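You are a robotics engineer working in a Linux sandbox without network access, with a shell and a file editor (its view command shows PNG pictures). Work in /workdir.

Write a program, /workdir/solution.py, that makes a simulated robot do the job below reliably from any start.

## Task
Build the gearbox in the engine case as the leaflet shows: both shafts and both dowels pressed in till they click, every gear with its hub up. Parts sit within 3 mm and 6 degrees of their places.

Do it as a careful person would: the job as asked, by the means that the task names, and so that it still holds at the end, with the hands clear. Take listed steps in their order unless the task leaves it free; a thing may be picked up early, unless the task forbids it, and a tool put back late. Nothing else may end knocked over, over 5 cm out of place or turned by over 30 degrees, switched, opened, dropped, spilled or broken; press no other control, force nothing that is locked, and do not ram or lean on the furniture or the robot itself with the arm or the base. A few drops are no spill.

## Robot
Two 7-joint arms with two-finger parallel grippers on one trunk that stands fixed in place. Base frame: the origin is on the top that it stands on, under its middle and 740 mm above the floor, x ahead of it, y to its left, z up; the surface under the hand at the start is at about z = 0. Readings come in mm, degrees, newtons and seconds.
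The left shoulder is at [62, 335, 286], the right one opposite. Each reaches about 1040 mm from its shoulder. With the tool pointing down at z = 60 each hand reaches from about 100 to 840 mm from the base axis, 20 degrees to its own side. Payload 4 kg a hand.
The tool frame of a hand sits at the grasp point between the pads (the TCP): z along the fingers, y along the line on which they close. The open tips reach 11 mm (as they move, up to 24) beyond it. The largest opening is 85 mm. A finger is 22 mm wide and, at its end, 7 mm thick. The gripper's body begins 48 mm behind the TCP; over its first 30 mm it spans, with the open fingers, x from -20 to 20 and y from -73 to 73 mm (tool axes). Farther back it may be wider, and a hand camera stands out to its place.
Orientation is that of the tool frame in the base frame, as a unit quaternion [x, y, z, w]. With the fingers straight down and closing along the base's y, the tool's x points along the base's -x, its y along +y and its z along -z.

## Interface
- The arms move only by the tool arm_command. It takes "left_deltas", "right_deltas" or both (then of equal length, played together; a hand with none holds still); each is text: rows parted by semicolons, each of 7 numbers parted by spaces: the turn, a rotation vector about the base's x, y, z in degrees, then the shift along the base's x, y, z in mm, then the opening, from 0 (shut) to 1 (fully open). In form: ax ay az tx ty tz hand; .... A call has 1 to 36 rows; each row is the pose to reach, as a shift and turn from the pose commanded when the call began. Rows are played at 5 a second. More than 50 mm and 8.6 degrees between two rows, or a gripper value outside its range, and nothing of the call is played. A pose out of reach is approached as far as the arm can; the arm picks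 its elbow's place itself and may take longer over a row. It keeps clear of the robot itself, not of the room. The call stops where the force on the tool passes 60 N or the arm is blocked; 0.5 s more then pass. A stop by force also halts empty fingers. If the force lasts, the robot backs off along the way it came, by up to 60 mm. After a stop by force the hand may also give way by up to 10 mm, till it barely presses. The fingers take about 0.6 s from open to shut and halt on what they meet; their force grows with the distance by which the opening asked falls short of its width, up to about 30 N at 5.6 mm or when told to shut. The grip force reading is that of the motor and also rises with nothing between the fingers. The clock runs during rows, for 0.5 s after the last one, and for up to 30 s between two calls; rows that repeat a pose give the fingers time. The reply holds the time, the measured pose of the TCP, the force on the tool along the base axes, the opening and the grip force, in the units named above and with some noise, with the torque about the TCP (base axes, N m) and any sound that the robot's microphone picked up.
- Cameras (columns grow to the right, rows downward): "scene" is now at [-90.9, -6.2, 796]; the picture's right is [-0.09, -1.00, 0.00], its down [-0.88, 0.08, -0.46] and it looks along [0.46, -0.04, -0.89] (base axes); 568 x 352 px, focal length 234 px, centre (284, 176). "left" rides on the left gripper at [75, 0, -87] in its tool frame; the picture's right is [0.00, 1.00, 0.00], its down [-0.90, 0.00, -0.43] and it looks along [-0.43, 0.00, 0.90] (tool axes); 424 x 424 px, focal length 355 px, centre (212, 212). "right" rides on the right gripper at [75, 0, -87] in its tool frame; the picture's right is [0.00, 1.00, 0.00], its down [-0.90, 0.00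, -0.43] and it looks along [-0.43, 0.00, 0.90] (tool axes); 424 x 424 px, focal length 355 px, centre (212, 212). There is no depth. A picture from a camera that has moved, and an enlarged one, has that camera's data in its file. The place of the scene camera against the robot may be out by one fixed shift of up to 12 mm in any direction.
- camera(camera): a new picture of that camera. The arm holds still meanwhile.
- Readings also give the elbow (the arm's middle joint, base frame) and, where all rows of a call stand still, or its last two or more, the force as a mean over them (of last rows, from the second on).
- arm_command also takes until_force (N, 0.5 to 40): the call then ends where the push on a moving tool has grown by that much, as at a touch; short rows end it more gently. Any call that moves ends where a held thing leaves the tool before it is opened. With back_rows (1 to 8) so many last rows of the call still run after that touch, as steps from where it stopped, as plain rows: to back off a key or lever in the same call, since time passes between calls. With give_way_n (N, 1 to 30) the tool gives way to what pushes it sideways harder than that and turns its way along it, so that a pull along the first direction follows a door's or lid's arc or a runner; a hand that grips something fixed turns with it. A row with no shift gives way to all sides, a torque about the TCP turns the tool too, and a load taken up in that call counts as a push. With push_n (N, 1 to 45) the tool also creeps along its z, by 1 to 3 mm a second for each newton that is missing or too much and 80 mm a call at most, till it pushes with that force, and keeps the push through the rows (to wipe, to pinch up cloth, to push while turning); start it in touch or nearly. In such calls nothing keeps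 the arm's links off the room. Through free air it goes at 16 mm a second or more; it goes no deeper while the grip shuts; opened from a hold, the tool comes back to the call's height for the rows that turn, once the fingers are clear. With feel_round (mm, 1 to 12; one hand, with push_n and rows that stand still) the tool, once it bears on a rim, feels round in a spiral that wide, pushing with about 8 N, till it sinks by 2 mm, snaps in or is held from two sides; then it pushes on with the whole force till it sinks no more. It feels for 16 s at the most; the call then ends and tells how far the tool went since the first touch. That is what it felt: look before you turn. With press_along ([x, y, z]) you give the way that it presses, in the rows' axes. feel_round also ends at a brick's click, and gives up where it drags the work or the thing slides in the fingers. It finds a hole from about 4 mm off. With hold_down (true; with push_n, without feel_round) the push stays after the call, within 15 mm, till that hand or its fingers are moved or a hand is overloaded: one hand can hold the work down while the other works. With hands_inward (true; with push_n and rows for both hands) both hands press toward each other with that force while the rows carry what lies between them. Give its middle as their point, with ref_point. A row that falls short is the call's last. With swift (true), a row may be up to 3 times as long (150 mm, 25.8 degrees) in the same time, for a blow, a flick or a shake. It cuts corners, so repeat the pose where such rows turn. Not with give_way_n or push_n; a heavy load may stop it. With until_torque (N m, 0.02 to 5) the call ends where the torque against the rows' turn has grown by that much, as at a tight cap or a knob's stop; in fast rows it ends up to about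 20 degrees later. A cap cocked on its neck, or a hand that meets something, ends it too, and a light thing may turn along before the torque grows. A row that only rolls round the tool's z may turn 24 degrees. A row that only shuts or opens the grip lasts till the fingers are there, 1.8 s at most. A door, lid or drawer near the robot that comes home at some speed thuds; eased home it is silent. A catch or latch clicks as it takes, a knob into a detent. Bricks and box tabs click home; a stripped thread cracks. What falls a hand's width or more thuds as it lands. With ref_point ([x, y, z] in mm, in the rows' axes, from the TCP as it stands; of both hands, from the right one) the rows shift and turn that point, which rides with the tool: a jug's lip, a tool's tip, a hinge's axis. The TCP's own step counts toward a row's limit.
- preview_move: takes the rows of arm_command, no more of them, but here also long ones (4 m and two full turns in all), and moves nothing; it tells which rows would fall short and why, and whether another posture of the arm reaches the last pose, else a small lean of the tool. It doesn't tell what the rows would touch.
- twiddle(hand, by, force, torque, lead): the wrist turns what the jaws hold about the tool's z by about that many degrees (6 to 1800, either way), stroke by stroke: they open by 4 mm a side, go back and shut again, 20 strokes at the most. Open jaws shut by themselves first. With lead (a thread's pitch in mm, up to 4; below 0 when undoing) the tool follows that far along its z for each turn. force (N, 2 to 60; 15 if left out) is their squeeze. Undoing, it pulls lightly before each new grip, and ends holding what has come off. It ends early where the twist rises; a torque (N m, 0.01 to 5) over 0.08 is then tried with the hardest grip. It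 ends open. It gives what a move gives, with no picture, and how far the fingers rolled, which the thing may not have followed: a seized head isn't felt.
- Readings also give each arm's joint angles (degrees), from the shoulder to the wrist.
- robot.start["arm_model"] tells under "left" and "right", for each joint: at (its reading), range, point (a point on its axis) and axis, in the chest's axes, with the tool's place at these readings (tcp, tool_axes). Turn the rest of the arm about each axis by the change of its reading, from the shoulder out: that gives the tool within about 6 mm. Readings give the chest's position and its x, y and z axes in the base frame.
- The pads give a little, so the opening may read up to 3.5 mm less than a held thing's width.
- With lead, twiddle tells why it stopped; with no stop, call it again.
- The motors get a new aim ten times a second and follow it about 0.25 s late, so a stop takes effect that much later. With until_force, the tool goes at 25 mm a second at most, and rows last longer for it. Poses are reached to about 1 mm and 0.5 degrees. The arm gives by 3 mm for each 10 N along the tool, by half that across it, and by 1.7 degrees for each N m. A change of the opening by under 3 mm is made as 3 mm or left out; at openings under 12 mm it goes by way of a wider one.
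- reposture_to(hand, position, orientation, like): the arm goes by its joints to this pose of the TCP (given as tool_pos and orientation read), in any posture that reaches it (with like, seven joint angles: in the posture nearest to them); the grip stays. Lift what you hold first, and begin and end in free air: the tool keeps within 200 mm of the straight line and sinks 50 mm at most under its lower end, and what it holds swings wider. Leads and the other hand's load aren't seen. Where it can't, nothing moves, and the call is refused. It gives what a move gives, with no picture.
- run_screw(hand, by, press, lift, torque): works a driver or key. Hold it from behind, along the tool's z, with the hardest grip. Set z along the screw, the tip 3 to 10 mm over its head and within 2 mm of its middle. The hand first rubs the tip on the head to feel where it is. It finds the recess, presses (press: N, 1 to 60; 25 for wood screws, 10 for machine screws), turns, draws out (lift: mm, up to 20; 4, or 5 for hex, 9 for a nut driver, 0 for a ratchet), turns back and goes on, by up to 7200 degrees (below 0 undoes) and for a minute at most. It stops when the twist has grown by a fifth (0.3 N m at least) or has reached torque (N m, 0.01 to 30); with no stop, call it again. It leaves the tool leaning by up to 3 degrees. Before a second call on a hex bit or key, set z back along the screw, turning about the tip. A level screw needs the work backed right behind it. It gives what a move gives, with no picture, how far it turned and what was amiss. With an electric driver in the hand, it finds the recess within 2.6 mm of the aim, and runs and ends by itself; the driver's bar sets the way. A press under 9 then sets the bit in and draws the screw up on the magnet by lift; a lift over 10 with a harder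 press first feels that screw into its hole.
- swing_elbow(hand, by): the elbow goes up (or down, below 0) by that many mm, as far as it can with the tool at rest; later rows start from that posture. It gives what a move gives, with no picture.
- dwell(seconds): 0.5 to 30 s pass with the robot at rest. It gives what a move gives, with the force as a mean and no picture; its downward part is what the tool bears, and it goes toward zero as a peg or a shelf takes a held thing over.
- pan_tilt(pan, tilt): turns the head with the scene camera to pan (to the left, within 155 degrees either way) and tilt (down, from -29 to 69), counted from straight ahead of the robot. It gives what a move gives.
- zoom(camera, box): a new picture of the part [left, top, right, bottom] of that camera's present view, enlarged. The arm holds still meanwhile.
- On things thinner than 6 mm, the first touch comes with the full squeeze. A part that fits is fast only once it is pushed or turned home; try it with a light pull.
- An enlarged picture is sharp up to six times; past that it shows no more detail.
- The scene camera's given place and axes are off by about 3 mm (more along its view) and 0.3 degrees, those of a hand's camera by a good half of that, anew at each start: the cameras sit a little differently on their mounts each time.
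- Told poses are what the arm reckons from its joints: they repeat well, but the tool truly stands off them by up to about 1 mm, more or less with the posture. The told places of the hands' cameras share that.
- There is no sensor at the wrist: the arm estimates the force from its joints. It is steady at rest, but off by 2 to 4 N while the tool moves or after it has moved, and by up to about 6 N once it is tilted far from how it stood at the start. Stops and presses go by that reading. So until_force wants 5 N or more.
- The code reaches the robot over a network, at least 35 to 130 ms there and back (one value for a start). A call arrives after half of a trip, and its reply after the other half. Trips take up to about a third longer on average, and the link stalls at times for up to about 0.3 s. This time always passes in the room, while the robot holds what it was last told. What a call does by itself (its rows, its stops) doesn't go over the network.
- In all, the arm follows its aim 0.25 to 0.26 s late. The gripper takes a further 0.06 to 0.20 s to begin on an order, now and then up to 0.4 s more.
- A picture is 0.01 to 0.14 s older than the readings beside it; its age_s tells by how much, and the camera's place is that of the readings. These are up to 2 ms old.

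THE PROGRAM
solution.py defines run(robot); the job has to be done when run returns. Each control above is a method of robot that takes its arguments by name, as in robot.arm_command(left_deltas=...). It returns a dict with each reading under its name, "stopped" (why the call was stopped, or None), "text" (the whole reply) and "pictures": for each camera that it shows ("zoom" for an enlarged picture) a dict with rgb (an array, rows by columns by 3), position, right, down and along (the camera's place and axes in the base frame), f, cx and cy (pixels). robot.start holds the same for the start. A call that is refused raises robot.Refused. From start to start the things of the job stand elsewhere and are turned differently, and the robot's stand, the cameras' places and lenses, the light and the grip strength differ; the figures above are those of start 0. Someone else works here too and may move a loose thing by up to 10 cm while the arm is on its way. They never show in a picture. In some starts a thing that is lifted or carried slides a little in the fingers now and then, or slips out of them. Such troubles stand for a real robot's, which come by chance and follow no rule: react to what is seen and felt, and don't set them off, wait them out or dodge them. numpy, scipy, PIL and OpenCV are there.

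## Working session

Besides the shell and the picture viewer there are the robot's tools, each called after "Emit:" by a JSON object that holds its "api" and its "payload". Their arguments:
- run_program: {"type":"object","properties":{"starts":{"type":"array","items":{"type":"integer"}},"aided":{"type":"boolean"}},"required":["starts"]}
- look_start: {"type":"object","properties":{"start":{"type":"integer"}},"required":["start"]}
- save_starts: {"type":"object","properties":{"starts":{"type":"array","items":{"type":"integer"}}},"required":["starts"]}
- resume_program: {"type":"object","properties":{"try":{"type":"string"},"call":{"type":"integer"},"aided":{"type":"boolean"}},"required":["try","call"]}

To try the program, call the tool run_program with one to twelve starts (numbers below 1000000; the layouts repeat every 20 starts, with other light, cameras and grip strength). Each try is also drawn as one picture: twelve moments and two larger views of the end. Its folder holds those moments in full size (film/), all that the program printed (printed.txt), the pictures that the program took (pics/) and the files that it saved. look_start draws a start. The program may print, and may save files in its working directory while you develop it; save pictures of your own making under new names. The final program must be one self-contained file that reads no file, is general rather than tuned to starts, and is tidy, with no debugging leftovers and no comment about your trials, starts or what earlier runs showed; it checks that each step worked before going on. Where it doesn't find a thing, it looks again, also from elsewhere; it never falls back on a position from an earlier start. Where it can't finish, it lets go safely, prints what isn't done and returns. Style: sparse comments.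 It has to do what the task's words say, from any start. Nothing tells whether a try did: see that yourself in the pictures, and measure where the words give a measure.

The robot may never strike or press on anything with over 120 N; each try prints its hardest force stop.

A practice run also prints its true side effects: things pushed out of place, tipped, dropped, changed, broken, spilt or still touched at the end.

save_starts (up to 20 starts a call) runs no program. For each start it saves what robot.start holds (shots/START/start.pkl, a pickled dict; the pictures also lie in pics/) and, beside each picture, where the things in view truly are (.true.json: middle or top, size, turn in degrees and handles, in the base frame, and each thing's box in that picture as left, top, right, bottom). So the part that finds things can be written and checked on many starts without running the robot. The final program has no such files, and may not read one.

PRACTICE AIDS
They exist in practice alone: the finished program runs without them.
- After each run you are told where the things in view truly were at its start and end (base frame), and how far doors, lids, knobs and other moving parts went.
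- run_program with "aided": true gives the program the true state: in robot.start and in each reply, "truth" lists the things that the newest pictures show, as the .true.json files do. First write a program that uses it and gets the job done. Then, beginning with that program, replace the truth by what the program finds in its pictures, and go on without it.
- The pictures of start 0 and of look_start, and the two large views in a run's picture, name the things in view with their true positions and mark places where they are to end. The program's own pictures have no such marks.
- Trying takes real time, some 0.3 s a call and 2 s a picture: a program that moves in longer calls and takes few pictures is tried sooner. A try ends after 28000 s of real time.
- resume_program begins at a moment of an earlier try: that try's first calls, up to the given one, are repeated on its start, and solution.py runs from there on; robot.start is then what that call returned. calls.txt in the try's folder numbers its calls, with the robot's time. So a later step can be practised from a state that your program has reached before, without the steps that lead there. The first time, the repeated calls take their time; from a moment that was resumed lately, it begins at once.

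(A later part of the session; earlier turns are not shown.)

```bash
cd /workdir && cat dev/p1_geom.py dev/p2_shapes.py
```

```text
"""Builds the gearbox of the leaflet: two shafts, seven gears, a bush and two dowels."""
from collections import namedtuple
from functools import lru_cache
from itertools import product

import cv2
import numpy as np
from scipy.ndimage import map_coordinates
from scipy.spatial.transform import Rotation

X, Y, Z = np.eye(3)


class Trouble(Exception):
    """A step did not work; the caller may try it again."""


def unit(v):
    return np.asarray(v, float) / np.linalg.norm(v, axis=-1, keepdims=True)


def turn(axis, degrees):
    return Rotation.from_rotvec(np.radians(degrees) * np.asarray(axis, float)).as_matrix()


def heading(degrees):
    a = np.radians(degrees)
    return np.stack([np.cos(a), np.sin(a), np.zeros_like(a)], -1)


def bearing(v):
    return np.degrees(np.arctan2(v[1], v[0]))


def angle(u, v):
    return np.degrees(np.arccos(np.clip(unit(u) @ unit(v), -1, 1)))


def swing(u, v):
    """The shortest turn that takes direction u to v."""
    axis = np.cross(u, v)
    if np.linalg.norm(axis) < 1e-9:
        axis = np.cross(u, [0.6, 0.8, 0.01])
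    return turn(unit(axis), angle(u, v))


class Pose(namedtuple('Pose', 'p R')):
    def __matmul__(self, other):
        return Pose(self.at(other.p), self.R @ other.R)

    def at(self, points):
        return np.asarray(points, float) @ self.R.T + self.p

    def local(self, points):
        return (np.asarray(points, float) - self.p) @ self.R

    def inverse(self):
        return Pose(-self.p @ self.R, self.R.T)

    def shifted(self, by):
        return Pose(self.p + by, self.R)

    @property
    def axis(self):
        return self.R[:, 2]


def tool_axes(azimuth, pitch=0.0):
    """Fingers down with the camera toward the azimuth; a positive pitch brings the camera on top."""
    x = heading(azimuth)
    y = np.cross(-Z, x)
    return turn(y, pitch) @ np.column_stack([x, y, -Z])



# ---------------------------------------------------------------- shapes
# A contour is an array of rows: a point on an edge, then the direction of that edge.

def ring(radius, z, centre=(0, 0), count=48, facing=None):
    out = heading(np.arange(count) * 360 / count)
    if facing is not None:
        out = out[out @ facing > 0]
    return np.hstack([out * radius + [*centre, z], np.cross(Z, out)])


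def strokes(corners, spacing):
    rows = []
    for a, b in zip(corners[:-1], corners[1:]):
        a, b = np.array(a, float), np.array(b, float)
        count = int(np.linalg.norm(b - a) / spacing) + 1
        rows += [np.r_[a + (b - a) * (k + .5) / count, unit(b - a)] for k in range(count)]
    return np.array(rows)


def sides(radius, low, high, eye, spacing=1.0):
    """The two lines along which a cylinder round the z axis stands out when seen from the eye."""
    away = np.degrees(np.arccos(min(radius / max(np.hypot(*eye[:2]), 1e-6), 1)))
    z = np.arange(low + spacing / 2, high, spacing)[:, None] * Z
    points = np.vstack([z + radius * heading(bearing(eye) + s * away) for s in (-1, 1)])
    return np.hstack([points, np.tile(Z, (len(points), 1))])


def cylinder(radius, *levels, centre=(0, 0), count=24):
    return np.vstack([ring(radius, z, centre, count)[:, :3] for z in levels])


def block(x, y, z, spacing=1e4):
    """Points on the faces of a box; by default just its corners."""
    grid = np.stack(np.meshgrid(*(np.linspace(a, b, int((b - a) / spacing) + 2) for a, b in (x, y, z))), -1)
    face = np.ones(grid.shape[:3], bool)
    face[1:-1, 1:-1, 1:-1] = False
    return grid[face]


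def tilts(step, most):
    rings = [(t, d) for t in np.arange(step, most + 1, step)
             for d in np.linspace(0, 360, round(6.3 * t / step), endpoint=False)]
    return [np.eye(3)] + [turn(heading(d), t) for t, d in rings]


def lying(step, span):
    return [turn(Z, a) @ turn(Y, 90) for a in range(0, span, step)]


class Shape:
    """Lengths are in mm. A part's origin is the middle of its foot and its z axis runs up through it."""
    spins = (0,)
    two_way = False
    least_seen = .6

    def sketch(self, eye):
        return self.contour(eye)

    def trust(self, eye):
        return 1.0

    def middle(self, pose):
        return pose.at(Z * self.height / 2)


class Gear(Shape):
    height, face, module = 16.0, 10.0, 1.75
    grip_level = 1.0

    def __init__(self, teeth):
        pitch = teeth * self.module / 2
        self.radius, self.width = pitch + 1.75, 2 * pitch - .6
        self.spins = np.arange(10) * 36 / teeth
        flank = [(-2.1, .33), (.05, .25), (1.75, .10)]
        tooth = strokes([(pitch + r) * heading(s * w * 360 / teeth) for s in (-1, 1) for r, w in flank[::-s]], 1.3)
        self.teeth = np.vstack([(tooth.reshape(-1, 3) @ turn(Z, k * 360 / teeth).T).reshape(-1, 6)
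                                for k in range(teeth)])
        self.band = ring(pitch, 0, count=144)
        self.band[:, 3:] = unit(self.band[:, :3])
        self.hub = np.vstack([ring(9.05, self.height, count=72), ring(12, self.height, count=4 * teeth)])
        self.bore = ring(8.9, 0, count=120)
        self.hull = np.vstack([cylinder(pitch, 0, self.face), cylinder(12.4, self.height), cylinder(6, 0, count=4)])

    def outline(self, rim, eye):
        if eye[2] < 0:
            return np.vstack([rim, self.bore])
        rim = rim + [0, 0, self.face, 0, 0, 0]
        sight = rim[:, :3] + (eye - rim[:, :3]) * (self.height - self.face) / max(eye[2] - self.face, 1)
        return np.vstack([rim[np.hypot(*sight[:, :2].T) > 12.6], self.hub])

    def contour(self, eye):
        return self.outline(self.teeth, eye)

    def sketch(self, eye):
        return self.outline(self.band, eye)

    def trust(self, eye):
        """The flat side has no edge that the hub side lacks, and seen edge-on a gear fits any line."""
        return (.85 if eye[2] < 0 else 1.0) * np.clip(abs(unit(eye)[2]) / .45, .4, 1)

    def attitudes(self, fine):
        return [tilts(9, 45), [R @ turn(X, 180) for R in tilts(10, 30)]] if fine else [tilts(13, 26)]


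class Tube(Shape):
    two_way = True

    def __init__(self, radius, bore, height, chamfer, grip_level):
        self.radius, self.bore, self.height, self.chamfer = radius, bore, height, chamfer
        self.width, self.grip_level = 2 * radius, grip_level
        self.hull = cylinder(radius, 0, height)

    def contour(self, eye):
        r, h, c = self.radius, self.height, self.chamfer
        near, far = (h, 0) if eye[2] > h / 2 else (0, h)
        toward = eye * [1, 1, 0]
        steep = abs(eye[2] - h / 2) / np.linalg.norm(eye - h / 2 * Z)
        rows = [sides(r, c, h - c, eye, .7)[:None if steep < .9 else 0]]
        if steep > .25:
            rows += [ring(self.bore, near), ring(r - c, near)]
        else:
            rows += [ring(r - c, near, facing=toward)]
        if steep < .97:
            inset = min(c * (1 - steep) * 1.5, c)
            rows += [ring(r - inset, far + np.sign(near - far) * (c - inset), facing=toward)]
        return np.vstack(rows)

    def attitudes(self, fine):
        lean = 0 if self.height > self.width else 45 if fine else 30
        return [tilts(9 if fine else 15, lean), lying(10 if fine else 15, 180)]


class Shaft(Shape):
    height, radius, width = 110.0, 8.2, 16.4
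    grip_level = 44.0

    def __init__(self, collar, step, widest):
        self.collar, self.step = collar, step
        self.hull = np.vstack([cylinder(6, 0, self.height), cylinder(self.radius, 50, step), cylinder(widest, 16, collar)])

    def contour(self, eye):
        toward = unit(eye * [1, 1, 0] + 1e-6)
        rows = [sides(self.radius, self.collar + 5, self.step - 2, eye, 1.5),
                sides(6, self.step + 6, self.height - 2, eye),
                ring(10, self.collar, facing=toward), ring(self.radius, self.collar, facing=toward),
                ring(6.5, self.step, facing=toward)]
        return np.vstack(rows + [ring(4.5, self.height)] * int(eye[2] > self.height))

    def attitudes(self, fine):
        return [[np.eye(3)], lying(4, 360)] if fine else [lying(6, 360)]


class Outline(Shape):
    least_seen = .25

    def __init__(self, *rows):
        self.rows = np.vstack(rows)
        self.height = self.rows[:, 2].max()

    def contour(self, eye):
        return self.rows


# The case: origin under the main bearing, x toward the counter bearing.
CASE_FLOOR, DECK, BOSS_TOP, FLANGE = 4.0, 18.5, 24.6, 26.0
CRANK_BEARING, MAIN_BEARING, COUNTER_BEARING = (-73.7, 0), (0, 0), (41.7, 0)
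BOSSES = (-108.2, -34.2), (74.6, 42.4)
LUGS = (-73.7, 61.5), (-1.6, 60.2), (90.5, -6), (66.6, -61.2), (-11.6, -71), (-73.6, -63), (-133.9, 11.6)
CASE_WALL = np.array([(-132, 0), (-128, 23), (-115, 42), (-96, 54), (-74, 58), (67, 56), (83, 50), (89, 34), (89, -36),
                      (83, -52), (67, -58), (-12, -68), (-74, -60), (-96, -55), (-115, -43), (-128, -23), (-132, 0)])
CASE = Outline(*(ring(r, DECK, MAIN_BEARING) for r in (6.4, 8.8, 12.4, 17.7)),
               *(ring(r, DECK, COUNTER_BEARING) for r in (7.9, 10.3, 13.9, 19.2)),
               *(ring(r, DECK - 1.3, CRANK_BEARING, 64) for r in (11.2, 15.1, 22.3, 26.1, 31.3)),
               *(ring(r, BOSS_TOP, boss) for boss in BOSSES for r in (5.4, 9.8)),
               *(ring(7.2, FLANGE, lug, 32) for lug in LUGS))
CASE_POSTS = [cylinder(31.5, CASE_FLOOR, DECK, centre=CRANK_BEARING),
              *(cylinder(19, CASE_FLOOR, DECK, centre=place) for place in (MAIN_BEARING, COUNTER_BEARING)),
              *(cylinder(10, CASE_FLOOR, BOSS_TOP, centre=boss) for boss in BOSSES)]
CASE_HULL = np.vstack([cylinder(8, 0, FLANGE, centre=corner, count=8) for corner in (*LUGS, *CASE_WALL)])

# The parts board, with its mat and the rack for the shafts: origin on the table under its middle.
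BOARD_BLOCK = block((-350, 350), (-130, 130), (0, 12))
MAT_BLOCK = block((-130, 130), (-114, 66), (12, 14))
RACK_BLOCK = block((161, 279), (70, 110), (12, 30))
RACK_FLOOR = 16.0
RACK_HOLES = (190, 90, RACK_FLOOR), (250, 90, RACK_FLOOR)
BOARD = Outline(strokes([(-350, -130, 12), (350, -130, 12), (350, 130, 12), (-350, 130, 12), (-350, -130, 12)], 3))

# The leaflet leans back from its foot line, the x axis.
LEAFLET_SLOPE, LEAFLET_TOP = np.tan(np.radians(30)), 270
LEAFLET_SHEET = np.array([(x, z * LEAFLET_SLOPE - 2, z) for x in (-214, 214) for z in (0, LEAFLET_TOP)])
LEAFLET = Outline(strokes([(-210, 30, 52), (-210, 0, 0), (210, 0, 0), (210, 30, 52)], 3))

# The edges of the open fingers' pads as a hand camera sees them, in the tool frame.
PADS = Outline(*(strokes(np.array(edge) * [1, side, 1], .6) for side in (-1, 1) for edge in (
    [(10.55, 44.45, -25), (10.55, 44.45, 7.7)], [(10.55, 49.6, -25), (10.55, 49.6, 7.7)],
    [(10.55, 45, 8.2), (10.55, 49, 8.2)], [(10.55, 45, -25.85), (10.55, 49, -25.85)],
    [(-5, 42.6, 10.9), (5, 42.6, 10.9)])))

MAIN_SHAFT, COUNTERSHAFT = Shaft(32, 79, 12), Shaft(16, 94, 10)
SILVER = [Gear(teeth) for teeth in (35, 30, 26, 22)]
BLACK = [Gear(teeth) for teeth in (17, 21, 25)]
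BUSH = Tube(11.9, 8.55, 11.0, .3, grip_level=1.0)
DOWEL = Tube(5.0, 3.2, 22.0, .9, grip_level=14.0)

# The leaflet's steps: each part, its seat in the case and the height of its foot there.
STEPS = [('black main shaft', MAIN_SHAFT, MAIN_BEARING, 6), ('silver countershaft', COUNTERSHAFT, COUNTER_BEARING, 6),
         ('largest silver gear', SILVER[0], COUNTER_BEARING, 22),
         ('large silver gear', SILVER[1], COUNTER_BEARING, 38), ('small black gear', BLACK[0], MAIN_BEARING, 38),
         ('small silver gear', SILVER[2], COUNTER_BEARING, 54), ('middle black gear', BLACK[1], MAIN_BEARING, 54),
         ('smallest silver gear', SILVER[3], COUNTER_BEARING, 70), ('large black gear', BLACK[2], MAIN_BEARING, 70),
         ('bronze bush', BUSH, COUNTER_BEARING, 86),
         ('first dowel', DOWEL, BOSSES[0], 14), ('second dowel', DOWEL, BOSSES[1], 14)]
SHAFT_TOP = 116.0
```

```bash
cd /workdir && cat dev/p3_vision.py
```

```text
# ---------------------------------------------------------------- vision

Fit = namedtuple('Fit', 'score pose')
FAINT = .07


class Picture:
    def __init__(self, rgb, pose, f, centre):
        self.rgb, self.pose, self.f, self.centre = rgb.astype(np.float32), pose, f, np.array(centre, float)
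        self.mask = np.ones(rgb.shape[:2], np.float32)
        self.slopes = {}

    @classmethod
    def of(cls, shot, shift=0):
        pose = Pose(shot['position'] + shift, np.column_stack([shot['right'], shot['down'], shot['along']]))
        return cls(shot['rgb'], pose, shot['f'], (shot['cx'] - .5, shot['cy'] - .5))

    def project(self, points):
        local = self.pose.local(points)
        return self.centre + self.f * local[..., :2] / local[..., 2:]

    def ray(self, pixel):
        return self.pose.R @ np.r_[(np.asarray(pixel) - self.centre) / self.f, 1]

    def lift(self, pixel, z):
        ray = self.ray(pixel)
        return self.pose.p + ray * (z - self.pose.p[2]) / ray[2]

    def density(self, point):
        return self.f / self.pose.local(point)[2]

    def hide(self, points):
        """Leaves the part of the picture that a convex body covers out of all matching."""
        ahead = points[self.pose.local(points)[:, 2] > 10]
        if len(ahead) > 2:
            cv2.fillConvexPoly(self.mask, cv2.convexHull(self.project(ahead).round().astype(np.int32)), 0)

    def shows(self, pixels):
        return sample(self.mask, pixels) > .99

    def sees(self, point):
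        return self.pose.local(point)[2] > 10 and self.shows(self.project([point]))[0]

    def colour(self, points):
        u, v = self.project(points).T
        return np.stack([map_coordinates(self.rgb[..., c], [v, u], order=1, mode='nearest') for c in range(3)], -1)

    def warped(self, point, along, density, half):
        """The same view, turned to look along a direction and cut to +-half mm round a point."""
        R = swing(self.pose.axis, along) @ self.pose.R if along[2] > -.999 else np.array([-Y, -X, -Z]).T
        local = (point - self.pose.p) @ R
        size = np.ceil(np.broadcast_to(half, 2) * density).astype(int)
        f = density * local[2]
        centre = size - f * local[:2] / local[2]
        source = np.array([[self.f, 0, self.centre[0]], [0, self.f, self.centre[1]], [0, 0, 1]])
        target = np.array([[f, 0, centre[0]], [0, f, centre[1]], [0, 0, 1]])
        shrink = self.density(point) / density
        rgb = cv2.GaussianBlur(self.rgb, (0, 0), .4 * shrink) if shrink > 1.5 else self.rgb
        warp = source @ self.pose.R.T @ R @ np.linalg.inv(target), tuple(2 * size + 1)
        rgb = cv2.warpPerspective(rgb, *warp, None, cv2.INTER_CUBIC | cv2.WARP_INVERSE_MAP, cv2.BORDER_REPLICATE)
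        view = Picture(np.clip(rgb, 0, 255), Pose(self.pose.p, R), f, centre)
        view.mask = cv2.warpPerspective(self.mask, *warp, None, cv2.INTER_NEAREST | cv2.WARP_INVERSE_MAP)
        return view

    def edges(self, blur):
        """Squared gradient of the log colours as complex numbers, so that light and dark sides count alike."""
        blur = max(round(blur * 2) / 2, .7)
        if blur not in self.slopes:
            smooth = cv2.GaussianBlur(np.log(self.rgb + 12), (0, 0), blur)
            slope = cv2.Scharr(smooth, -1, 1, 0) + 1j * cv2.Scharr(smooth, -1, 0, 1)
            self.slopes[blur] = ((slope * np.float32(np.hypot(blur, .8) / 13)) ** 2).mean(2)
        return self.slopes[blur]

    def directions(self, blur):
        edges = self.edges(blur)
        return edges * self.mask / (np.abs(edges) + FAINT ** 2)

    def trace(self, contour, pose):
        """Points of a contour in the base frame, their pixels and the normals there."""
        points = pose.at(contour[:, :3])
        pixels = self.project(points)
        ahead = self.project(points + .05 * contour[:, 3:] @ pose.R.T) - pixels
        return points, pixels, unit(ahead[:, ::-1] * [1, -1] + 1e-12)


def score_of(fit):
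    return fit.score


def sample(field, pixels):
    return map_coordinates(field, [pixels[..., 1], pixels[..., 0]], order=1)


def doubled(normals):
    return (normals[:, 0] - 1j * normals[:, 1]) ** 2


def agreement(picture, shape, pose):
    """How much of the shape's contour lies on edges of the picture: 0 for none, near 1 for all."""
    _, pixels, normals = picture.trace(shape.contour(pose.local(picture.pose.p)), pose)
    seen = picture.shows(pixels)
    edges = sample(picture.edges(.2 * picture.density(pose.p)), pixels[seen])
    along = (edges * doubled(normals[seen])).real / (np.abs(edges) + FAINT ** 2)
    return along.sum() / max(seen.sum(), shape.least_seen * len(seen))


def sweep(view, shape, middle, turns, peaks=1, cell=1, within=None):
    """Slides the shape over the whole view in each attitude and lists the best places, best first."""
    field = cv2.GaussianBlur(view.directions(.7).view(np.float32).reshape(*view.rgb.shape[:2], 2), (0, 0), .7 * cell)
    field = np.ascontiguousarray(field[::cell, ::cell])
    found = []
    for R in turns:
        pose = Pose(middle - R[:, 2] * shape.height / 2, R)
        eye = pose.local(view.pose.p)
        _, pixels, normals = view.trace(shape.sketch(eye), pose)
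        corner = np.floor(pixels.min(0))
        cells = np.round((pixels - corner) / cell).astype(int)
        if (cells.max(0)[::-1] >= field.shape[:2]).any():
            continue
        stencil = np.zeros(cells.max(0)[::-1] + 1, np.complex64)
        np.add.at(stencil, (cells[:, 1], cells[:, 0]), doubled(normals).conj() / len(cells))
        scores = cv2.matchTemplate(field, stencil.view(np.float32).reshape(*stencil.shape, 2), cv2.TM_CCORR)
        allowed = within and cv2.circle(np.zeros(scores.shape, np.uint8), (corner / cell).astype(int).tolist(),
                                        int(within * view.density(middle) / cell), 1, -1)
        for _ in range(peaks):
            _, best, _, place = cv2.minMaxLoc(scores, allowed)
            shift = (cell * np.array(place) - corner) / view.density(middle)
            found.append(Fit(best * shape.trust(eye), pose.shifted(view.pose.R[:, :2] @ shift)))
            cv2.circle(scores, place, 20 // cell, -1, -1)
    return sorted(found, key=score_of, reverse=True)


def distinct(fits, shape, spacing):
    kept = []
    for fit in fits:
        if all(np.linalg.norm(shape.middle(fit.pose) - shape.middle(k.pose)) > spacing for k in kept):
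            kept.append(fit)
    return kept


def refine(picture, shape, pose, slack, reaches=(1.2, .6, .3)):
    """Draws the contour onto the nearest edges. The slack holds the doubt in x, y, z (mm) and their turns (deg)."""
    start = pose
    doubt = np.r_[slack[:3], np.radians(slack[3:])]
    for reach in np.repeat(reaches, 3):
        density = picture.density(pose.p)
        span = max(reach * density, 1.0)
        steps = np.linspace(-2, 2, 17)
        points, pixels, normals = picture.trace(shape.contour(pose.local(picture.pose.p)), pose)
        across = pixels[:, None] + span * steps[:, None] * normals[:, None]
        edge = (sample(picture.edges(span / 3), across) * doubled(normals)[:, None]).real.clip(0)
        pull = (edge * np.exp(-steps ** 2)) ** 1.5 + 1e-12
        offset = pull @ steps / pull.sum(1)
        strength = edge.max(1)
        weight = picture.shows(pixels) * strength / (strength + FAINT ** 2) / (1 + (2 * offset) ** 2)
        local = picture.pose.local(points)
        push = np.c_[normals, -(normals * local[:, :2]).sum(1) / local[:, 2]] @ picture.pose.R.T
        push *= picture.f / local[:, 2:]
        J = np.hstack([push, np.cross(points - pose.p, push)])
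        weight /= max(span / 20, .05 * density) ** 2 * len(weight)
        gone = np.r_[pose.p - start.p, Rotation.from_matrix(pose.R @ start.R.T).as_rotvec()]
        change = np.linalg.solve(J.T * weight @ J + np.diag(doubt ** -2),
                                 J.T * weight @ (1.3 * offset * span) - gone / doubt ** 2)
        pose = Pose(pose.p + change[:3], Rotation.from_rotvec(change[3:]).as_matrix() @ pose.R)
    return Fit(agreement(picture, shape, pose), pose)


def polish(picture, shape, pose, slack):
    """Refines a rough pose; a gear is first turned so that its teeth lie on those in the picture."""
    for reaches in ((1.2, .8), (.8, .5, .3)):
        pose = max((Pose(pose.p, pose.R @ turn(Z, spin)) for spin in shape.spins),
                   key=lambda spun: agreement(picture, shape, spun))
        fit = refine(picture, shape, pose, slack, reaches)
        pose = fit.pose
    return fit


def find(picture, shape, middle, within, slack, attitudes=None):
    """The best fit of a part whose middle lies within so many mm of the line of sight to a point."""
    density = min(picture.density(middle), 2.0)
    view = picture.warped(middle, unit(middle - picture.pose.p), density,
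                          np.hypot(shape.radius, shape.height / 2) * 1.15 + within)
    rough = [fit for turns in attitudes or shape.attitudes(fine=True)
             for fit in sweep(view, shape, middle, turns, within=within + 3)[:2]]
    fits = [polish(picture, shape, fit.pose, slack) for fit in rough]
    return max((Fit(score * shape.trust(pose.local(picture.pose.p)), pose) for score, pose in fits), key=score_of)
```

```bash
cd /workdir && cat dev/p4_arm.py
```

```text
# ---------------------------------------------------------------- arms

UPPER_ARM, FOREARM, HAND = 420.8, 314.4, 309.5
OPENING = 85.0
HAND_BODY = np.vstack([block((-21, 21), (-40, 40), (-80, -47), 5), cylinder(33, -82, count=32),
                       cylinder(44, *range(-82, -180, -8), count=40), cylinder(50, *range(-180, -350, -12), count=32),
                       block((-55, -30), (-22, 22), (-130, -78), 8), block((45, 101), (-17, 17), (-123, -77), 8),
                       block((30, 83), (-46, 46), (-173, -122), 10)])


def tip_depth(opening):
    return np.sqrt(57.1 ** 2 - (opening / 2 - 4.9) ** 2) - 32.5


def finger(opening):
    """Points on one pad and on the links behind it, in the tool frame."""
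    half, tip = opening / 2, tip_depth(opening)
    links = strokes([(0, half + 8, tip - 6), (0, half + 12, tip - 14), (0, half + 13, tip - 38),
                     (0, half + 32, tip - 52), (0, max(half + 32, 62), -66), (0, 68, -100)], 4)[:, :3]
    links = np.vstack([links + x * X * (1 + (links[:, 2:] < tip - 38) * .4) for x in (-11, -5, 0, 5, 11)])
    return block((-11, 11), (half, half + 7), (tip - 38, tip), 3), links


@lru_cache(None)
def hand_points(opening):
    pad, links = finger(opening)
    return np.vstack([pad, pad * [1, -1, 1]]), np.vstack([links, links * [1, -1, 1], HAND_BODY])


class Slipped(Trouble):
    pass


class Arm:
    def __init__(self, robot, side):
        self.robot, self.side = robot, side
        self.sign = 1 if side == 'left' else -1
        self.mirror = np.diag([1.0, self.sign, 1.0])
        joints = np.array(robot.start['arm_model'][side]['point']) + robot.start['chest position']
        self.shoulder = np.r_[joints[0, :2], joints[1, 2]]
        self.rest = Pose(self.mirror @ [290, 440, 230], tool_axes(25 * self.sign))
        self.opening = OPENING
        self.load = self.hold = self.load_width = None
        self.clicks = 0
        self.read(robot.start)
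        self.aim = self.pose
        self.lens = Picture.of(robot.start['pictures'][side])
        self.lens.pose = self.pose.inverse() @ self.lens.pose
        self.calibrate()

    def calibrate(self):
        """Corrects the camera's place on the hand by where it sees the open pads."""
        view = self.lens.warped(np.zeros(3), self.lens.pose.axis, 2, (75, 40))
        rough = sweep(view, PADS, Z * PADS.height / 2, [np.eye(3)])[0]
        fit = refine(self.lens, PADS, rough.pose, [3, 3, 3, .1, .1, .2])
        if fit.score > .5:
            self.lens.pose = self.lens.pose.shifted(-fit.pose.p)

    def read(self, reply):
        self.pose = Pose(np.array(reply[self.side + '_tool_pos'], float),
                         Rotation.from_quat(reply[self.side + '_orientation']).as_matrix())
        self.joints = np.array(reply[self.side + '_joint angles'])
        self.width = reply[self.side + '_width']
        self.stopped = reply.get('stopped')
        self.clicks += 'snap' in reply.get('text', '')
        if self.load:
            self.load.pose = self.pose @ self.hold
        return reply

    def check_load(self):
        if self.load and (self.width < self.load_width - 3.5 or 'left the' in (self.stopped or '')):
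            part, self.load = self.load, None
            part.pose = None
            raise Slipped(f'the {part.name} slipped out')

    def carried(self):
        return self.hold.at(self.load.shape.hull) if self.load else np.zeros((0, 3))

    def posture(self, pose):
        """Elbow-up joint angles for a tool pose, or None if it lies too near a limit."""
        wrist = self.mirror @ (pose.p - HAND * pose.axis - self.shoulder)
        reach = np.linalg.norm(wrist)
        if not 256 < reach < 712:
            return None
        rise = np.arccos((UPPER_ARM ** 2 + reach ** 2 - FOREARM ** 2) / (2 * UPPER_ARM * reach))
        lean = 90 - np.degrees(np.arcsin(wrist[2] / reach) + rise)
        bend = np.degrees(np.arccos((reach ** 2 - UPPER_ARM ** 2 - FOREARM ** 2) / (2 * UPPER_ARM * FOREARM)))
        forearm = turn(Z, bearing(wrist)) @ turn(Y, lean + bend)
        rest = forearm.T @ self.mirror @ pose.R @ self.mirror @ turn(Z, 180)
        twist = bearing(rest[:, 2])
        if abs(twist) > 125:
            twist -= np.copysign(180, twist)
        rest = turn(Z, -twist) @ rest
        tip = np.degrees(np.arctan2(rest[0, 2], rest[2, 2]))
        roll = np.degrees(np.arctan2(rest[1, 0], rest[1, 1]))
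        if abs(tip) > 108 or abs(roll) > 160 or abs(bearing(wrist)) > 110:
            return None
        return np.array([-bearing(wrist), lean, 0, bend, twist, tip, roll])

    def forward(self, q):
        """Tool pose and elbow position of a posture."""
        upper = turn(Z, -q[0]) @ turn(Y, q[1])
        fore = upper @ turn(Z, q[2]) @ turn(Y, q[3])
        hand = fore @ turn(Z, q[4]) @ turn(Y, q[5]) @ turn(Z, q[6] + 180)
        elbow = self.shoulder + self.mirror @ upper[:, 2] * UPPER_ARM
        tcp = elbow + self.mirror @ (fore[:, 2] * FOREARM + hand[:, 2] * HAND)
        return Pose(tcp, self.mirror @ hand @ self.mirror), elbow

    def play(self, poses, **options):
        """Sends the poses as rows and keeps track of the commanded pose. Tells whether the last was reached."""
        for first in range(0, len(poses), 30):
            batch = poses[first:first + 30]
            rows = [np.r_[Rotation.from_matrix(pose.R @ self.aim.R.T).as_rotvec(degrees=True),
                          pose.p - self.aim.p, self.opening / OPENING] for pose in batch]
            text = ';'.join(' '.join('%.4f' % v for v in row) for row in rows)
            self.read(self.robot.arm_command(**{self.side + '_deltas': text}, **options))
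            if not self.stopped:
                self.aim = batch[-1]
            elif "row's line" in self.stopped:
                way = unit(batch[-1].p - self.aim.p)
                self.aim = Pose(self.aim.p + way * (way @ (self.pose.p - self.aim.p)), batch[-1].R)
            else:
                self.aim = self.pose
            self.check_load()
            if self.stopped:
                return False
        return True

    def line(self, goal, step=30.0):
        spin = Rotation.from_matrix(goal.R @ self.aim.R.T).as_rotvec()
        shift = goal.p - self.aim.p
        count = int(max(np.linalg.norm(shift) / step, np.degrees(np.linalg.norm(spin)) / 8)) + 1
        return [Pose(self.aim.p + t * shift, Rotation.from_rotvec(t * spin).as_matrix() @ self.aim.R)
                for t in np.arange(1, count + 1) / count]

    def move(self, goal, step=30.0):
        if not self.play(self.line(goal, step) + [goal]) or np.linalg.norm(self.pose.p - goal.p) > 5:
            raise Trouble(f'the {self.side} arm did not arrive: {self.stopped}')

    def feel(self, goal, force=8, step=4.0):
        """Moves till it touches something; tells whether it got there."""
        return self.play(self.line(goal, step), until_force=force)

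    def grip(self, opening):
        self.opening = min(opening, OPENING)
        if opening:
            self.load = None
        self.play([self.aim] * 2)

    def settle(self, q):
        """Goes to a posture by a move of the joints."""
        pose = self.forward(q)[0]
        try:
            self.read(self.robot.reposture_to(hand=self.side, position=pose.p.tolist(), like=q.tolist(),
                                              orientation=Rotation.from_matrix(pose.R).as_quat().tolist()))
        except self.robot.Refused as refusal:
            raise Trouble(f'the {self.side} arm cannot take a posture: {refusal}')
        self.aim = self.pose if self.stopped else pose
        self.check_load()
        if self.stopped:
            raise Trouble(f'the {self.side} arm did not arrive: {self.stopped}')

    def wake(self):
        """From the start to the resting place, with the elbow coming up where there is no shelf above it."""
        clear = Pose(self.mirror @ [320, 330, 230], tool_axes(180 + 40 * self.sign))
        self.move(self.aim.shifted(Z * min(240 - self.aim.p[2], 0)))
        self.move(clear)
        self.read(self.robot.swing_elbow(hand=self.side, by=200))
        self.settle(self.posture(clear))
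        self.move(Pose(self.rest.p, tool_axes(-50 * self.sign)))
        self.move(self.rest)

    def look(self, point, half):
        """An enlarged picture of +-half mm round a point, with the fingers masked."""
        local, size = self.pose.local(point), np.array(self.lens.rgb.shape[1::-1])
        reach = np.clip(half * self.lens.density(local), size.min() / 12, size.min() / 2)
        corner = np.clip(self.lens.project(local) - reach, 0, size - 2 * reach)
        reply = self.robot.zoom(camera=self.side, box=np.r_[corner, corner + 2 * reach].tolist())
        picture = Picture.of(reply['pictures']['zoom'])
        picture.pose = self.pose @ self.lens.pose
        pad, links = finger(self.width)
        knuckle = np.vstack([pad[pad[:, 2] == pad[:, 2].min()], block((-15, 15), (12, 30), (-62, -58))])
        for body, side in product((pad, links, knuckle), (1, -1)):
            picture.hide(self.pose.at(body * [1, side, 1]))
        return picture
```

```bash
cd /workdir && cat dev/p5_bench.py
```

```text
# ---------------------------------------------------------------- the bench and what lies on it

class Part:
    def __init__(self, name, shape, place, level):
        self.name, self.shape = name, shape
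        self.seat = Pose(np.r_[place, level].astype(float), np.eye(3))
        self.pose = None
        self.fitted = False
        self.pressed_in = isinstance(shape, Shaft) or shape is DOWEL
        self.entry = BOSS_TOP if shape is DOWEL else DECK if self.pressed_in else SHAFT_TOP


def tilt_of(pose):
    return angle(pose.axis, Z)


def covers(outline, pose, point, margin=0.0):
    corners = cv2.convexHull(outline[:, :2].astype(np.float32))
    return cv2.pointPolygonTest(corners, tuple(pose.local(point)[:2].tolist()), True) > -margin


def tints(rgb):
    """Warmth, greenness and brightness of colours."""
    r, g, b = np.moveaxis(np.log(rgb + 12), -1, 0)
    return r - b, g - (r + b) / 2, (r + g + b) / 3


def looks_right(picture, shape, pose):
    """Tells the bush from the hubs and bearings, and one shaft from the other, by colour."""
    if shape is BUSH:
        return tints(np.median(picture.colour(pose.at(cylinder(10.2, shape.height))), 0))[0] > .35
    if isinstance(shape, Shaft):
        own, usual = np.median(picture.colour(pose.at(cylinder(2, 45, 55, 65))), 0), np.median(picture.rgb, (0, 1))
        return (tints(own)[2] < tints(usual)[2] - .5) == (shape is MAIN_SHAFT)
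    return True


def likely_places(view, shape, middle):
    rough = sweep(view, shape, middle, shape.attitudes(fine=False)[0], peaks=10, cell=2)
    return [shape.middle(fit.pose) for fit in distinct(rough, shape, 12)[:6]]


def peaks_of(field, view, middle, least, apart):
    """Points at the height of the view's middle where a field over the view is high, highest first."""
    found = []
    while len(found) < 8 and field.max() > least:
        place = cv2.minMaxLoc(field)[3]
        found.append(view.lift(place, middle[2]))
        cv2.circle(field, place, int(apart * view.density(middle)), -1, -1)
    return found


def busy_spots(view, middle):
    """Where edges run in all directions, as they do on a gear."""
    edges = view.directions(.7)
    every, real, imag = (cv2.GaussianBlur(field, (0, 0), 8 * view.density(middle))
                         for field in (np.abs(edges), edges.real.copy(), edges.imag.copy()))
    return peaks_of(every - np.hypot(real, imag), view, middle, .15, 35)


def steel_spots(view, middle):
    """Where small patches of bright bare steel show."""
    warm, green, bright = tints(cv2.GaussianBlur(view.rgb, (0, 0), 1))
    table = green > np.percentile(green, 90) - .03
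    steel = (np.clip((.07 - green) / .05, 0, 1) * np.clip((.33 - warm + np.median(warm[table])) / .12, 0, 1)
             * np.clip((bright - np.median(bright[table]) + .1) / .25, 0, 1) * view.mask)
    near, far = (cv2.GaussianBlur(steel, (0, 0), size * view.density(middle)) for size in (3, 14))
    return peaks_of(near - 2 * far, view, middle, .1, 14)


class Bench:
    def __init__(self):
        self.board = self.case = self.leaflet = None
        self.parts = [Part(*step) for step in STEPS]
        self.mistakes, self.suspects = [], []

    def loose(self):
        return [part for part in self.parts if not part.fitted]

    def pose_of(self, part):
        return self.case @ part.seat if part.fitted else part.pose

    def bodies(self, without=()):
        return [self.pose_of(part).at(part.shape.hull) for part in self.parts
                if part not in without and self.pose_of(part)]

    def shift(self, by):
        self.board, self.case, self.leaflet = (pose.shifted(by) for pose in (self.board, self.case, self.leaflet))
        for part in self.parts:
            part.pose = part.pose and part.pose.shifted(by)

    def ground(self, point, margin=0.0):
        if covers(CASE_WALL, self.case, point):
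            return self.case.p[2] + CASE_FLOOR
        return max([0] + [solid[:, 2].max() for solid in (BOARD_BLOCK, MAT_BLOCK, RACK_BLOCK)
                          if covers(solid, self.board, point, margin)])

    def rested(self, shape, pose, eye, most=np.inf):
        """Slides a fitted pose along the line of sight till the part stands on what is under it."""
        middle, tilt = shape.middle(pose), tilt_of(pose)
        level = self.ground(middle, shape.radius / 2)
        if isinstance(shape, Shaft):
            level = RACK_FLOOR if tilt < 20 and covers(RACK_BLOCK, self.board, pose.p) else min(level, 14)
        elif 9 < tilt % 90 < 75 and not covers(BOARD_BLOCK, self.board, middle, -shape.radius):
            level = 0
        gap = pose.at(shape.hull)[:, 2].min() - level
        return pose.shifted(-gap * (middle - eye) / (middle - eye)[2]) if abs(gap) < most else pose

    def settled(self, picture, shape, pose):
        """A fitted pose put to rest; one that is nearly level is fitted again as quite level."""
        level = np.round(pose.axis[2]) * Z if abs(pose.axis[2]) > .7 else unit(pose.axis * [1, 1, 0])
        if angle(pose.axis, level) < 4:
            pose = Pose(shape.middle(pose) - level * shape.height / 2, swing(pose.axis, level) @ pose.R)
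            pose = self.rested(shape, pose, picture.pose.p, max(shape.height / 8, 5))
            return refine(picture, shape, pose, [2, 2, .05, .03, .03, 3], (1, .5, .3)).pose
        return self.rested(shape, pose, picture.pose.p, 2)

    def find_board(self, picture):
        middle = np.array([330.0, 0, 6])
        view = picture.warped(middle, -Z, .5, (620, 320))
        rough = sweep(view, BOARD, middle, [turn(Z, a) for a in np.arange(-102, -77, 1.0)])[0]
        return refine(picture, BOARD, rough.pose, [15, 15, 15, .3, .3, 2], (8, 4, 2, 1))

    def find_case(self, picture):
        middle = self.board.at([0, 0, 14 + CASE.height / 2])
        view = picture.warped(middle, -Z, 1, (330, 220))
        rough = sweep(view, CASE, middle, [self.board.R @ turn(Z, a) for a in range(-40, 41, 2)])[0]
        return refine(picture, CASE, rough.pose, [5, 5, .1, .05, .05, 2], (2, 1, .6))

    def find_leaflet(self, picture):
        middle = self.board.at([0, 210, LEAFLET.height / 2])
        view = picture.warped(middle, -Z, .7, (400, 130))
        rough = sweep(view, LEAFLET, middle, [self.board.R @ turn(Z, a) for a in np.arange(-15, 15.1, .5)])[0]
        return refine(picture, LEAFLET, rough.pose, [5, 5, .1, .1, .1, 2], (3, 2, 1))

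    def mistaken(self, shape, point):
        return any(s is shape and np.linalg.norm((point - place)[:2]) < 12 for s, place in self.mistakes)

    def scan(self, picture, centre, half, wanted):
        """Looks for the wanted parts within half (along y and x) of a point; returns those that it misses."""
        middle = np.r_[centre[:2], 16]
        missing = list(wanted)

        def overview():
            return picture.warped(middle, -Z, 1.3, half)

        def settle(part, pose):
            part.pose = pose
            missing.remove(part)
            picture.hide(pose.at(part.shape.hull * [1.15, 1.15, 1]))

        def claim(part, places, least, within=5, attitudes=None):
            best = Fit(least, None)
            for place in places:
                fit = find(picture, part.shape, place, within, [4, 4, 3, 5, 5, 5], attitudes)
                pose = self.rested(part.shape, fit.pose, picture.pose.p)
                if (fit.score > best.score and looks_right(picture, part.shape, fit.pose)
                        and not self.mistaken(part.shape, part.shape.middle(pose))):
                    best = Fit(fit.score, pose)
                if best.score > .7:
                    break
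            if best.pose:
                settle(part, best.pose)

        for part in [part for part in missing if part.pose and picture.sees(part.shape.middle(part.pose))]:
            if polish(picture, part.shape, part.pose, [2, 2, 1, 2, 2, 3]).score > (.35 if part.shape is DOWEL else .55):
                settle(part, part.pose)
        for part in [part for part in missing if isinstance(part.shape, Shaft)]:
            holes = self.board.at(RACK_HOLES) + Z * Shaft.height / 2
            claim(part, filter(picture.sees, holes), .45, attitudes=[[np.eye(3)]])
        for body in [self.leaflet.at(LEAFLET_SHEET), *map(self.case.at, CASE_POSTS), *self.bodies(without=wanted)]:
            picture.hide(body)
        for part in [part for shape in (*SILVER, *BLACK, BUSH, MAIN_SHAFT, COUNTERSHAFT)
                     for part in missing if part.shape is shape]:
            claim(part, likely_places(overview(), part.shape, middle), .66)
        picture.hide(self.case.at(CASE_HULL))
        for part in [part for part in missing if part.shape is not DOWEL and not part.pose]:
            claim(part, busy_spots(overview(), middle), .5, within=22)
        spots = steel_spots(overview(), middle)
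        for part in [part for part in missing if part.shape is DOWEL]:
            while spots and part in missing:
                claim(part, [spots.pop(0)], .45 if part.pose else .35)
        self.suspects = busy_spots(overview(), middle) if missing else []
        return missing
```

```bash
cd /workdir && cat dev/p6_plan.py
```

```text
# ---------------------------------------------------------------- room to move

MARGINS = 1, 4, 12


class Space:
    """The heights of all that one arm has to keep clear of, on a grid of 1 mm."""
    corner, size = np.array([-100, -800]), np.array([950, 1600])

    def __init__(self, bench, arm, without=()):
        self.bench, self.arm = bench, arm
        board, case = bench.board, bench.case
        solids = [board.at(solid) for solid in (BOARD_BLOCK, MAT_BLOCK, RACK_BLOCK)] + bench.bodies(without)
        solids += [case.at(np.c_[CASE_WALL, np.full(len(CASE_WALL), CASE_FLOOR)]), *map(case.at, CASE_POSTS)]
        solids += [case.at(cylinder(7.3, FLANGE, centre=lug)) for lug in LUGS]
        solids += [case.at(np.vstack([cylinder(3.4, FLANGE, centre=end) for end in ends]))
                   for ends in zip(CASE_WALL, CASE_WALL[1:])]
        solids += [bench.leaflet.at(block((-212, 212), (z * LEAFLET_SLOPE - 2, 195), (0, z + 3)))
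                   for z in range(0, LEAFLET_TOP, 3)]
        for side in (-1, 1):
            # Past the ends of the board, where the parts give out, there may be rags and a wall.
            edge = max([370] + [side * board.local(part.pose.p)[0] for part in bench.parts if part.pose]) + 45
            solids += [board.at(block((edge + z / 1.5, 900), (-500, 600), (0, z)) * [side, 1, 1]) for z in range(0, 151, 10)]
            solids += [board.at(block((690, 900), (-500, 600), (0, 2000)) * [side, 1, 1])]
        solids += [cylinder(62, 350, centre=arm.shoulder[:2]), cylinder(70, 900, centre=(0, 0))]
        solids += [np.vstack([cylinder(110, 900, centre=(x, -y)) for x, y, _ in (arm.shoulder, arm.rest.p)])]
        heights = np.zeros(self.size[::-1], np.float32)
        for solid in sorted(solids, key=lambda points: points[:, 2].max()):
            cells = (solid[:, :2] - self.corner).round().astype(np.int32)
            cv2.fillConvexPoly(heights, cv2.convexHull(cells), float(solid[:, 2].max()))
        self.heights = {margin: cv2.dilate(heights, np.ones((2 * margin + 1,) * 2, np.uint8)) for margin in MARGINS}

    def under(self, points, margin):
        i, j = np.clip((points[:, :2] - self.corner).round().astype(int), 0, self.size - 1).T
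        return self.heights[margin][j, i]

    def gap(self, pose, opening, margin, load=np.zeros((0, 3))):
        """How far the hand could sink before it comes within the margin of something."""
        pads, rest = hand_points(round(opening))
        near, far = pose.at(np.vstack([pads, load])), pose.at(rest)
        return min((near[:, 2] - self.under(near, margin)).min(), (far[:, 2] - self.under(far, margin)).min() - margin)

    def squeeze(self, pose, opening):
        """A cost that grows as the room round the hand gets tight."""
        return sum(cost for margin, cost in ((4, 4.0), (12, 1.5)) if self.gap(pose, opening, margin) < -2.5)

    def under_shelf(self, q):
        tool, elbow = self.arm.forward(q)
        forearm = np.linspace(tool.p - HAND * tool.axis, elbow, 8)
        return not ((forearm[:, 0] > self.bench.board.p[0] + 35) & (forearm[:, 2] > 580)).any()

    def posture(self, pose):
        q = self.arm.posture(pose)
        return q if q is not None and self.under_shelf(q) else None

    def roomy(self, pose, margin):
        return self.gap(pose, max(self.arm.width, self.arm.opening), margin, self.arm.carried()) > margin

    def straight(self, goal):
        """Whether a short straight move to the goal will do."""
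        postures = [self.posture(pose) for pose in self.arm.line(goal, 5)]
        return (all(q is not None and np.abs(q - self.arm.joints).max() < 35 for q in postures)
                and all(self.roomy(pose, 4) for pose in self.arm.line(goal, 5)))

    def route(self, goal):
        """A pose above the hand and postures from there to above the goal, all with room to spare."""
        arm = self.arm
        home = Pose(np.array([330.0, 150 * arm.sign, 240]), tool_axes(-30 * arm.sign))
        for stops in ([arm.aim, goal], [arm.aim, home, goal]):
            for floor in range(60, 281, 10):
                poses = [stop.shifted(Z * max(floor - stop.p[2], 0)) for stop in stops]
                postures = [self.posture(pose) for pose in poses]
                if any(q is None for q in postures):
                    continue
                legs = [np.linspace(a, b, int(np.abs(b - a).max() / 2) + 2) for a, b in zip(postures, postures[1:])]
                if all(self.under_shelf(q) and self.roomy(arm.forward(q)[0], 12) for q in np.vstack(legs)):
                    return poses[0], postures
        raise Trouble(f'no free way for the {arm.side} arm')

    def flat_spots(self, count=4):
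        """Bare places on the board or the table, handy for the arm, to set a part down."""
        spots = []
        for x in range(-400, 401, 20):
            for y in range(-200, 201, 20):
                point = self.bench.board.at([x, y, 0])
                point[2] = self.bench.ground(point)
                tops = self.under(point + np.vstack([cylinder(r, 0) for r in range(0, 101, 20)]), 12).reshape(6, -1)
                room = np.argmax(np.r_[(np.abs(tops - point[2]) > 2.5).any(1), True])
                q = self.arm.posture(Pose(point + 25 * Z, tool_axes(bearing(point - self.arm.shoulder))))
                if room > 2 and q is not None:
                    cost = strain(q) - 2 * room + np.linalg.norm(point - self.bench.case.p) / 60 + 3 * (point[2] == 0)
                    spots.append((cost, len(spots), point))
        kept = []
        for _, _, point in sorted(spots):
            if all(np.linalg.norm(point - other) > 50 for other in kept):
                kept.append(point)
        return kept[:count]


# ---------------------------------------------------------------- choosing how to hold and to set down

Grasp = namedtuple('Grasp', 'cost arm pose width opening')
Release = namedtuple('Release', 'cost pose opening q')


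def strain(q):
    """A cost for postures near the limits of the elbow, the wrist and its roll."""
    return max(q[3] - 134, 0) * .4 + max(45 - q[3], 0) * .15 + max(abs(q[5]) - 95, 0) * .2 + max(abs(q[6]) - 140, 0) * .1


def pad_pose(frame, spin, pitch, corner, low, width):
    """Tool pose with the pads' lowest corner at a given height over the frame's origin and so far to the side."""
    R = tool_axes(spin, pitch)
    across, along = 11 * np.cos(np.radians(pitch)), 11 * np.sin(np.radians(abs(pitch)))
    tips = np.copysign(1, pitch) * (corner + across) * heading(spin) + (low + along) * Z
    return frame @ Pose(tips - tip_depth(width) * R[:, 2], R)


def grips(shape, pose, purpose):
    """Tool poses that close on the part, each with the width and a cost."""
    width = shape.width
    if purpose == 'lay':
        frame = Pose(shape.middle(pose), turn(Z, bearing(pose.axis)))
        ways = [(0, width), (180, width)] + [(90, shape.height), (270, shape.height)] * (shape is DOWEL)
        sets = [(0, -11), (0, -5), (0, -17), *product((-15, 15), (-7, -2))]
        for (spin, span), (pitch, corner), roll in product(ways, sets, (0, -12, 12)):
            rolled = frame @ Pose(np.zeros(3), turn(heading(spin), roll))
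            cost = .1 * abs(pitch) + .2 * abs(corner + 11) + 3 * (span != width)
            yield pad_pose(rolled, spin, pitch, corner, max(.9 - width / 2, -6), span), span, cost
        return
    ends = [(pose.p, pose.axis), (pose.at(Z * shape.height), -pose.axis)][:1 + shape.two_way]
    for foot, axis in [end for end in ends if end[1][2] > -.5]:
        frame = Pose(foot, np.eye(3) if axis[2] > .9975 else swing(Z, axis) @ turn(Z, bearing(axis)))
        if axis[2] > .5:
            for size in (0, 10) if shape is DOWEL else (0, 10, 20, 30, 40, 50, 60):
                for pitch, spin in product({size, -size}, range(0, 360, 15)):
                    corner = -11 * max(1 - size / 35, .3)
                    yield pad_pose(frame, spin, pitch, corner, shape.grip_level, width), width, .12 * size
        elif purpose == 'stand' or isinstance(shape, Shaft):
            for size, side, roll in product((35, 45, 55), (1, -1), (0, -12, 12)):
                corner = min(width / 2 - .9 - 22 * np.cos(np.radians(size)), -3)
                low = 1.5 if shape.two_way else shape.grip_level
                yield pad_pose(frame, 90 - 90 * side + roll, side * size, corner, low, width), width, .1 * abs(size - 45)


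def squared(shape, hold):
    """How a part comes to lie between the pads: they centre it and turn it into their plane."""
    axis = unit(hold.axis * ([1, 0, 1] if abs(hold.axis[1]) < .7 else Y))
    return Pose(shape.middle(hold) * [1, 0, 1] - axis * shape.height / 2, swing(hold.axis, axis) @ hold.R)


def footing(shape, hold, purpose):
    """The point on which a held part is to stand and its upward direction, in the tool frame."""
    if purpose == 'lay':
        up = unit(hold.axis * hold.axis[2] - Z)
        return shape.middle(hold) - shape.width / 2 * up, up
    if shape.two_way and hold.axis[2] > 0:
        return hold.at(Z * shape.height), -hold.axis
    return hold.p, hold.axis


def poses_over(point, foot, up):
    level = swing(up, Z)
    level = turn(Z, 90 - bearing(level[:, 1])) @ level
    return [Pose(point - R @ foot, R) for R in (turn(Z, a) @ level for a in range(0, 360, 15))]


def releases(space, part, hold, width, purpose, spots=()):
    """The ways in which the arm can bring a held part to its seat or to a free spot."""
    case = space.bench.case
    foot, up = footing(part.shape, hold, purpose)
    slides = purpose == 'fit' and not part.pressed_in
    rise = part.entry - part.seat.p[2] if purpose == 'fit' else 0
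    spare = rise - 20 if slides else rise - 6 if rise else 2
    found = []
    for rank, point in enumerate([case.at(part.seat.p)] if purpose == 'fit' else spots):
        for pose in poses_over(point, foot, up):
            if space.posture(pose.shifted(Z * (rise + 20))) is None:
                continue
            for opening in (width + 12, width + 6):
                short = max(.4 - min(space.gap(pose, w, 1) for w in (width, opening)), 0)
                short = short + 2 if short and slides else short
                low = pose.shifted(Z * short)
                q = space.posture(low)
                if short <= spare + .8 and q is not None:
                    cost = strain(q) + space.squeeze(low, opening) + short * (.04 if slides else 1) + rank
                    found.append(Release(cost + (opening < width + 12), low, opening, q))
                    break
    return found


def detour(arm, pose, q, kept):
    """A cost for the way to a pose, and for giving up the axes that were chosen before."""
    changed = kept is not None and Rotation.from_matrix(pose.R @ kept.T).magnitude() > np.radians(9)
    return np.abs(q - arm.joints).max() / 90 + 5 * changed


def best_grasp(spaces, part, active, kept=None):
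    """The best way to take a part: straight to its seat if it can be, else to set it down more handily."""
    shape = part.shape
    for purpose in ('fit', 'stand', 'lay'):
        if purpose == 'lay' and abs(part.pose.axis[2]) >= .5:
            break
        found = []
        for space in spaces:
            arm, options = space.arm, {}
            spots = space.flat_spots() if purpose != 'fit' else ()
            for pose, width, cost in grips(shape, part.pose, purpose):
                q = space.posture(pose)
                if q is None or space.posture(pose.shifted(60 * Z - 20 * pose.axis)) is None:
                    continue
                for opening in (width + 14, width + 7):
                    short = max(.5 - min(space.gap(pose, width, 1), space.gap(pose, opening, 1),
                                         space.gap(pose.shifted(-20 * pose.axis), opening, 1)), 0)
                    if short < 2:
                        break
                else:
                    continue
                pose = pose.shifted(Z * short)
                hold = squared(shape, pose.inverse() @ part.pose)
                key = np.round(np.r_[footing(shape, hold, purpose)[1] * 8, width]).astype(int).tobytes()
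                if key not in options:
                    options[key] = releases(space, part, hold, width, purpose, spots)
                if options[key]:
                    cost += min(release.cost + np.abs(release.q - q).max() / 100 for release in options[key])
                    cost += (strain(q) + space.squeeze(pose, opening) + 2 * (opening < width + 14)
                             + 1.5 * short + 6 * abs(pose.R[2, 1]) + angle(pose.axis, -Z) / 40
                             + detour(arm, pose, q, kept) + 1.5 * (arm is not active))
                    found.append(Grasp(cost, arm, pose, width, opening))
        if found:
            return min(found, key=lambda grasp: grasp.cost)
    return None
```

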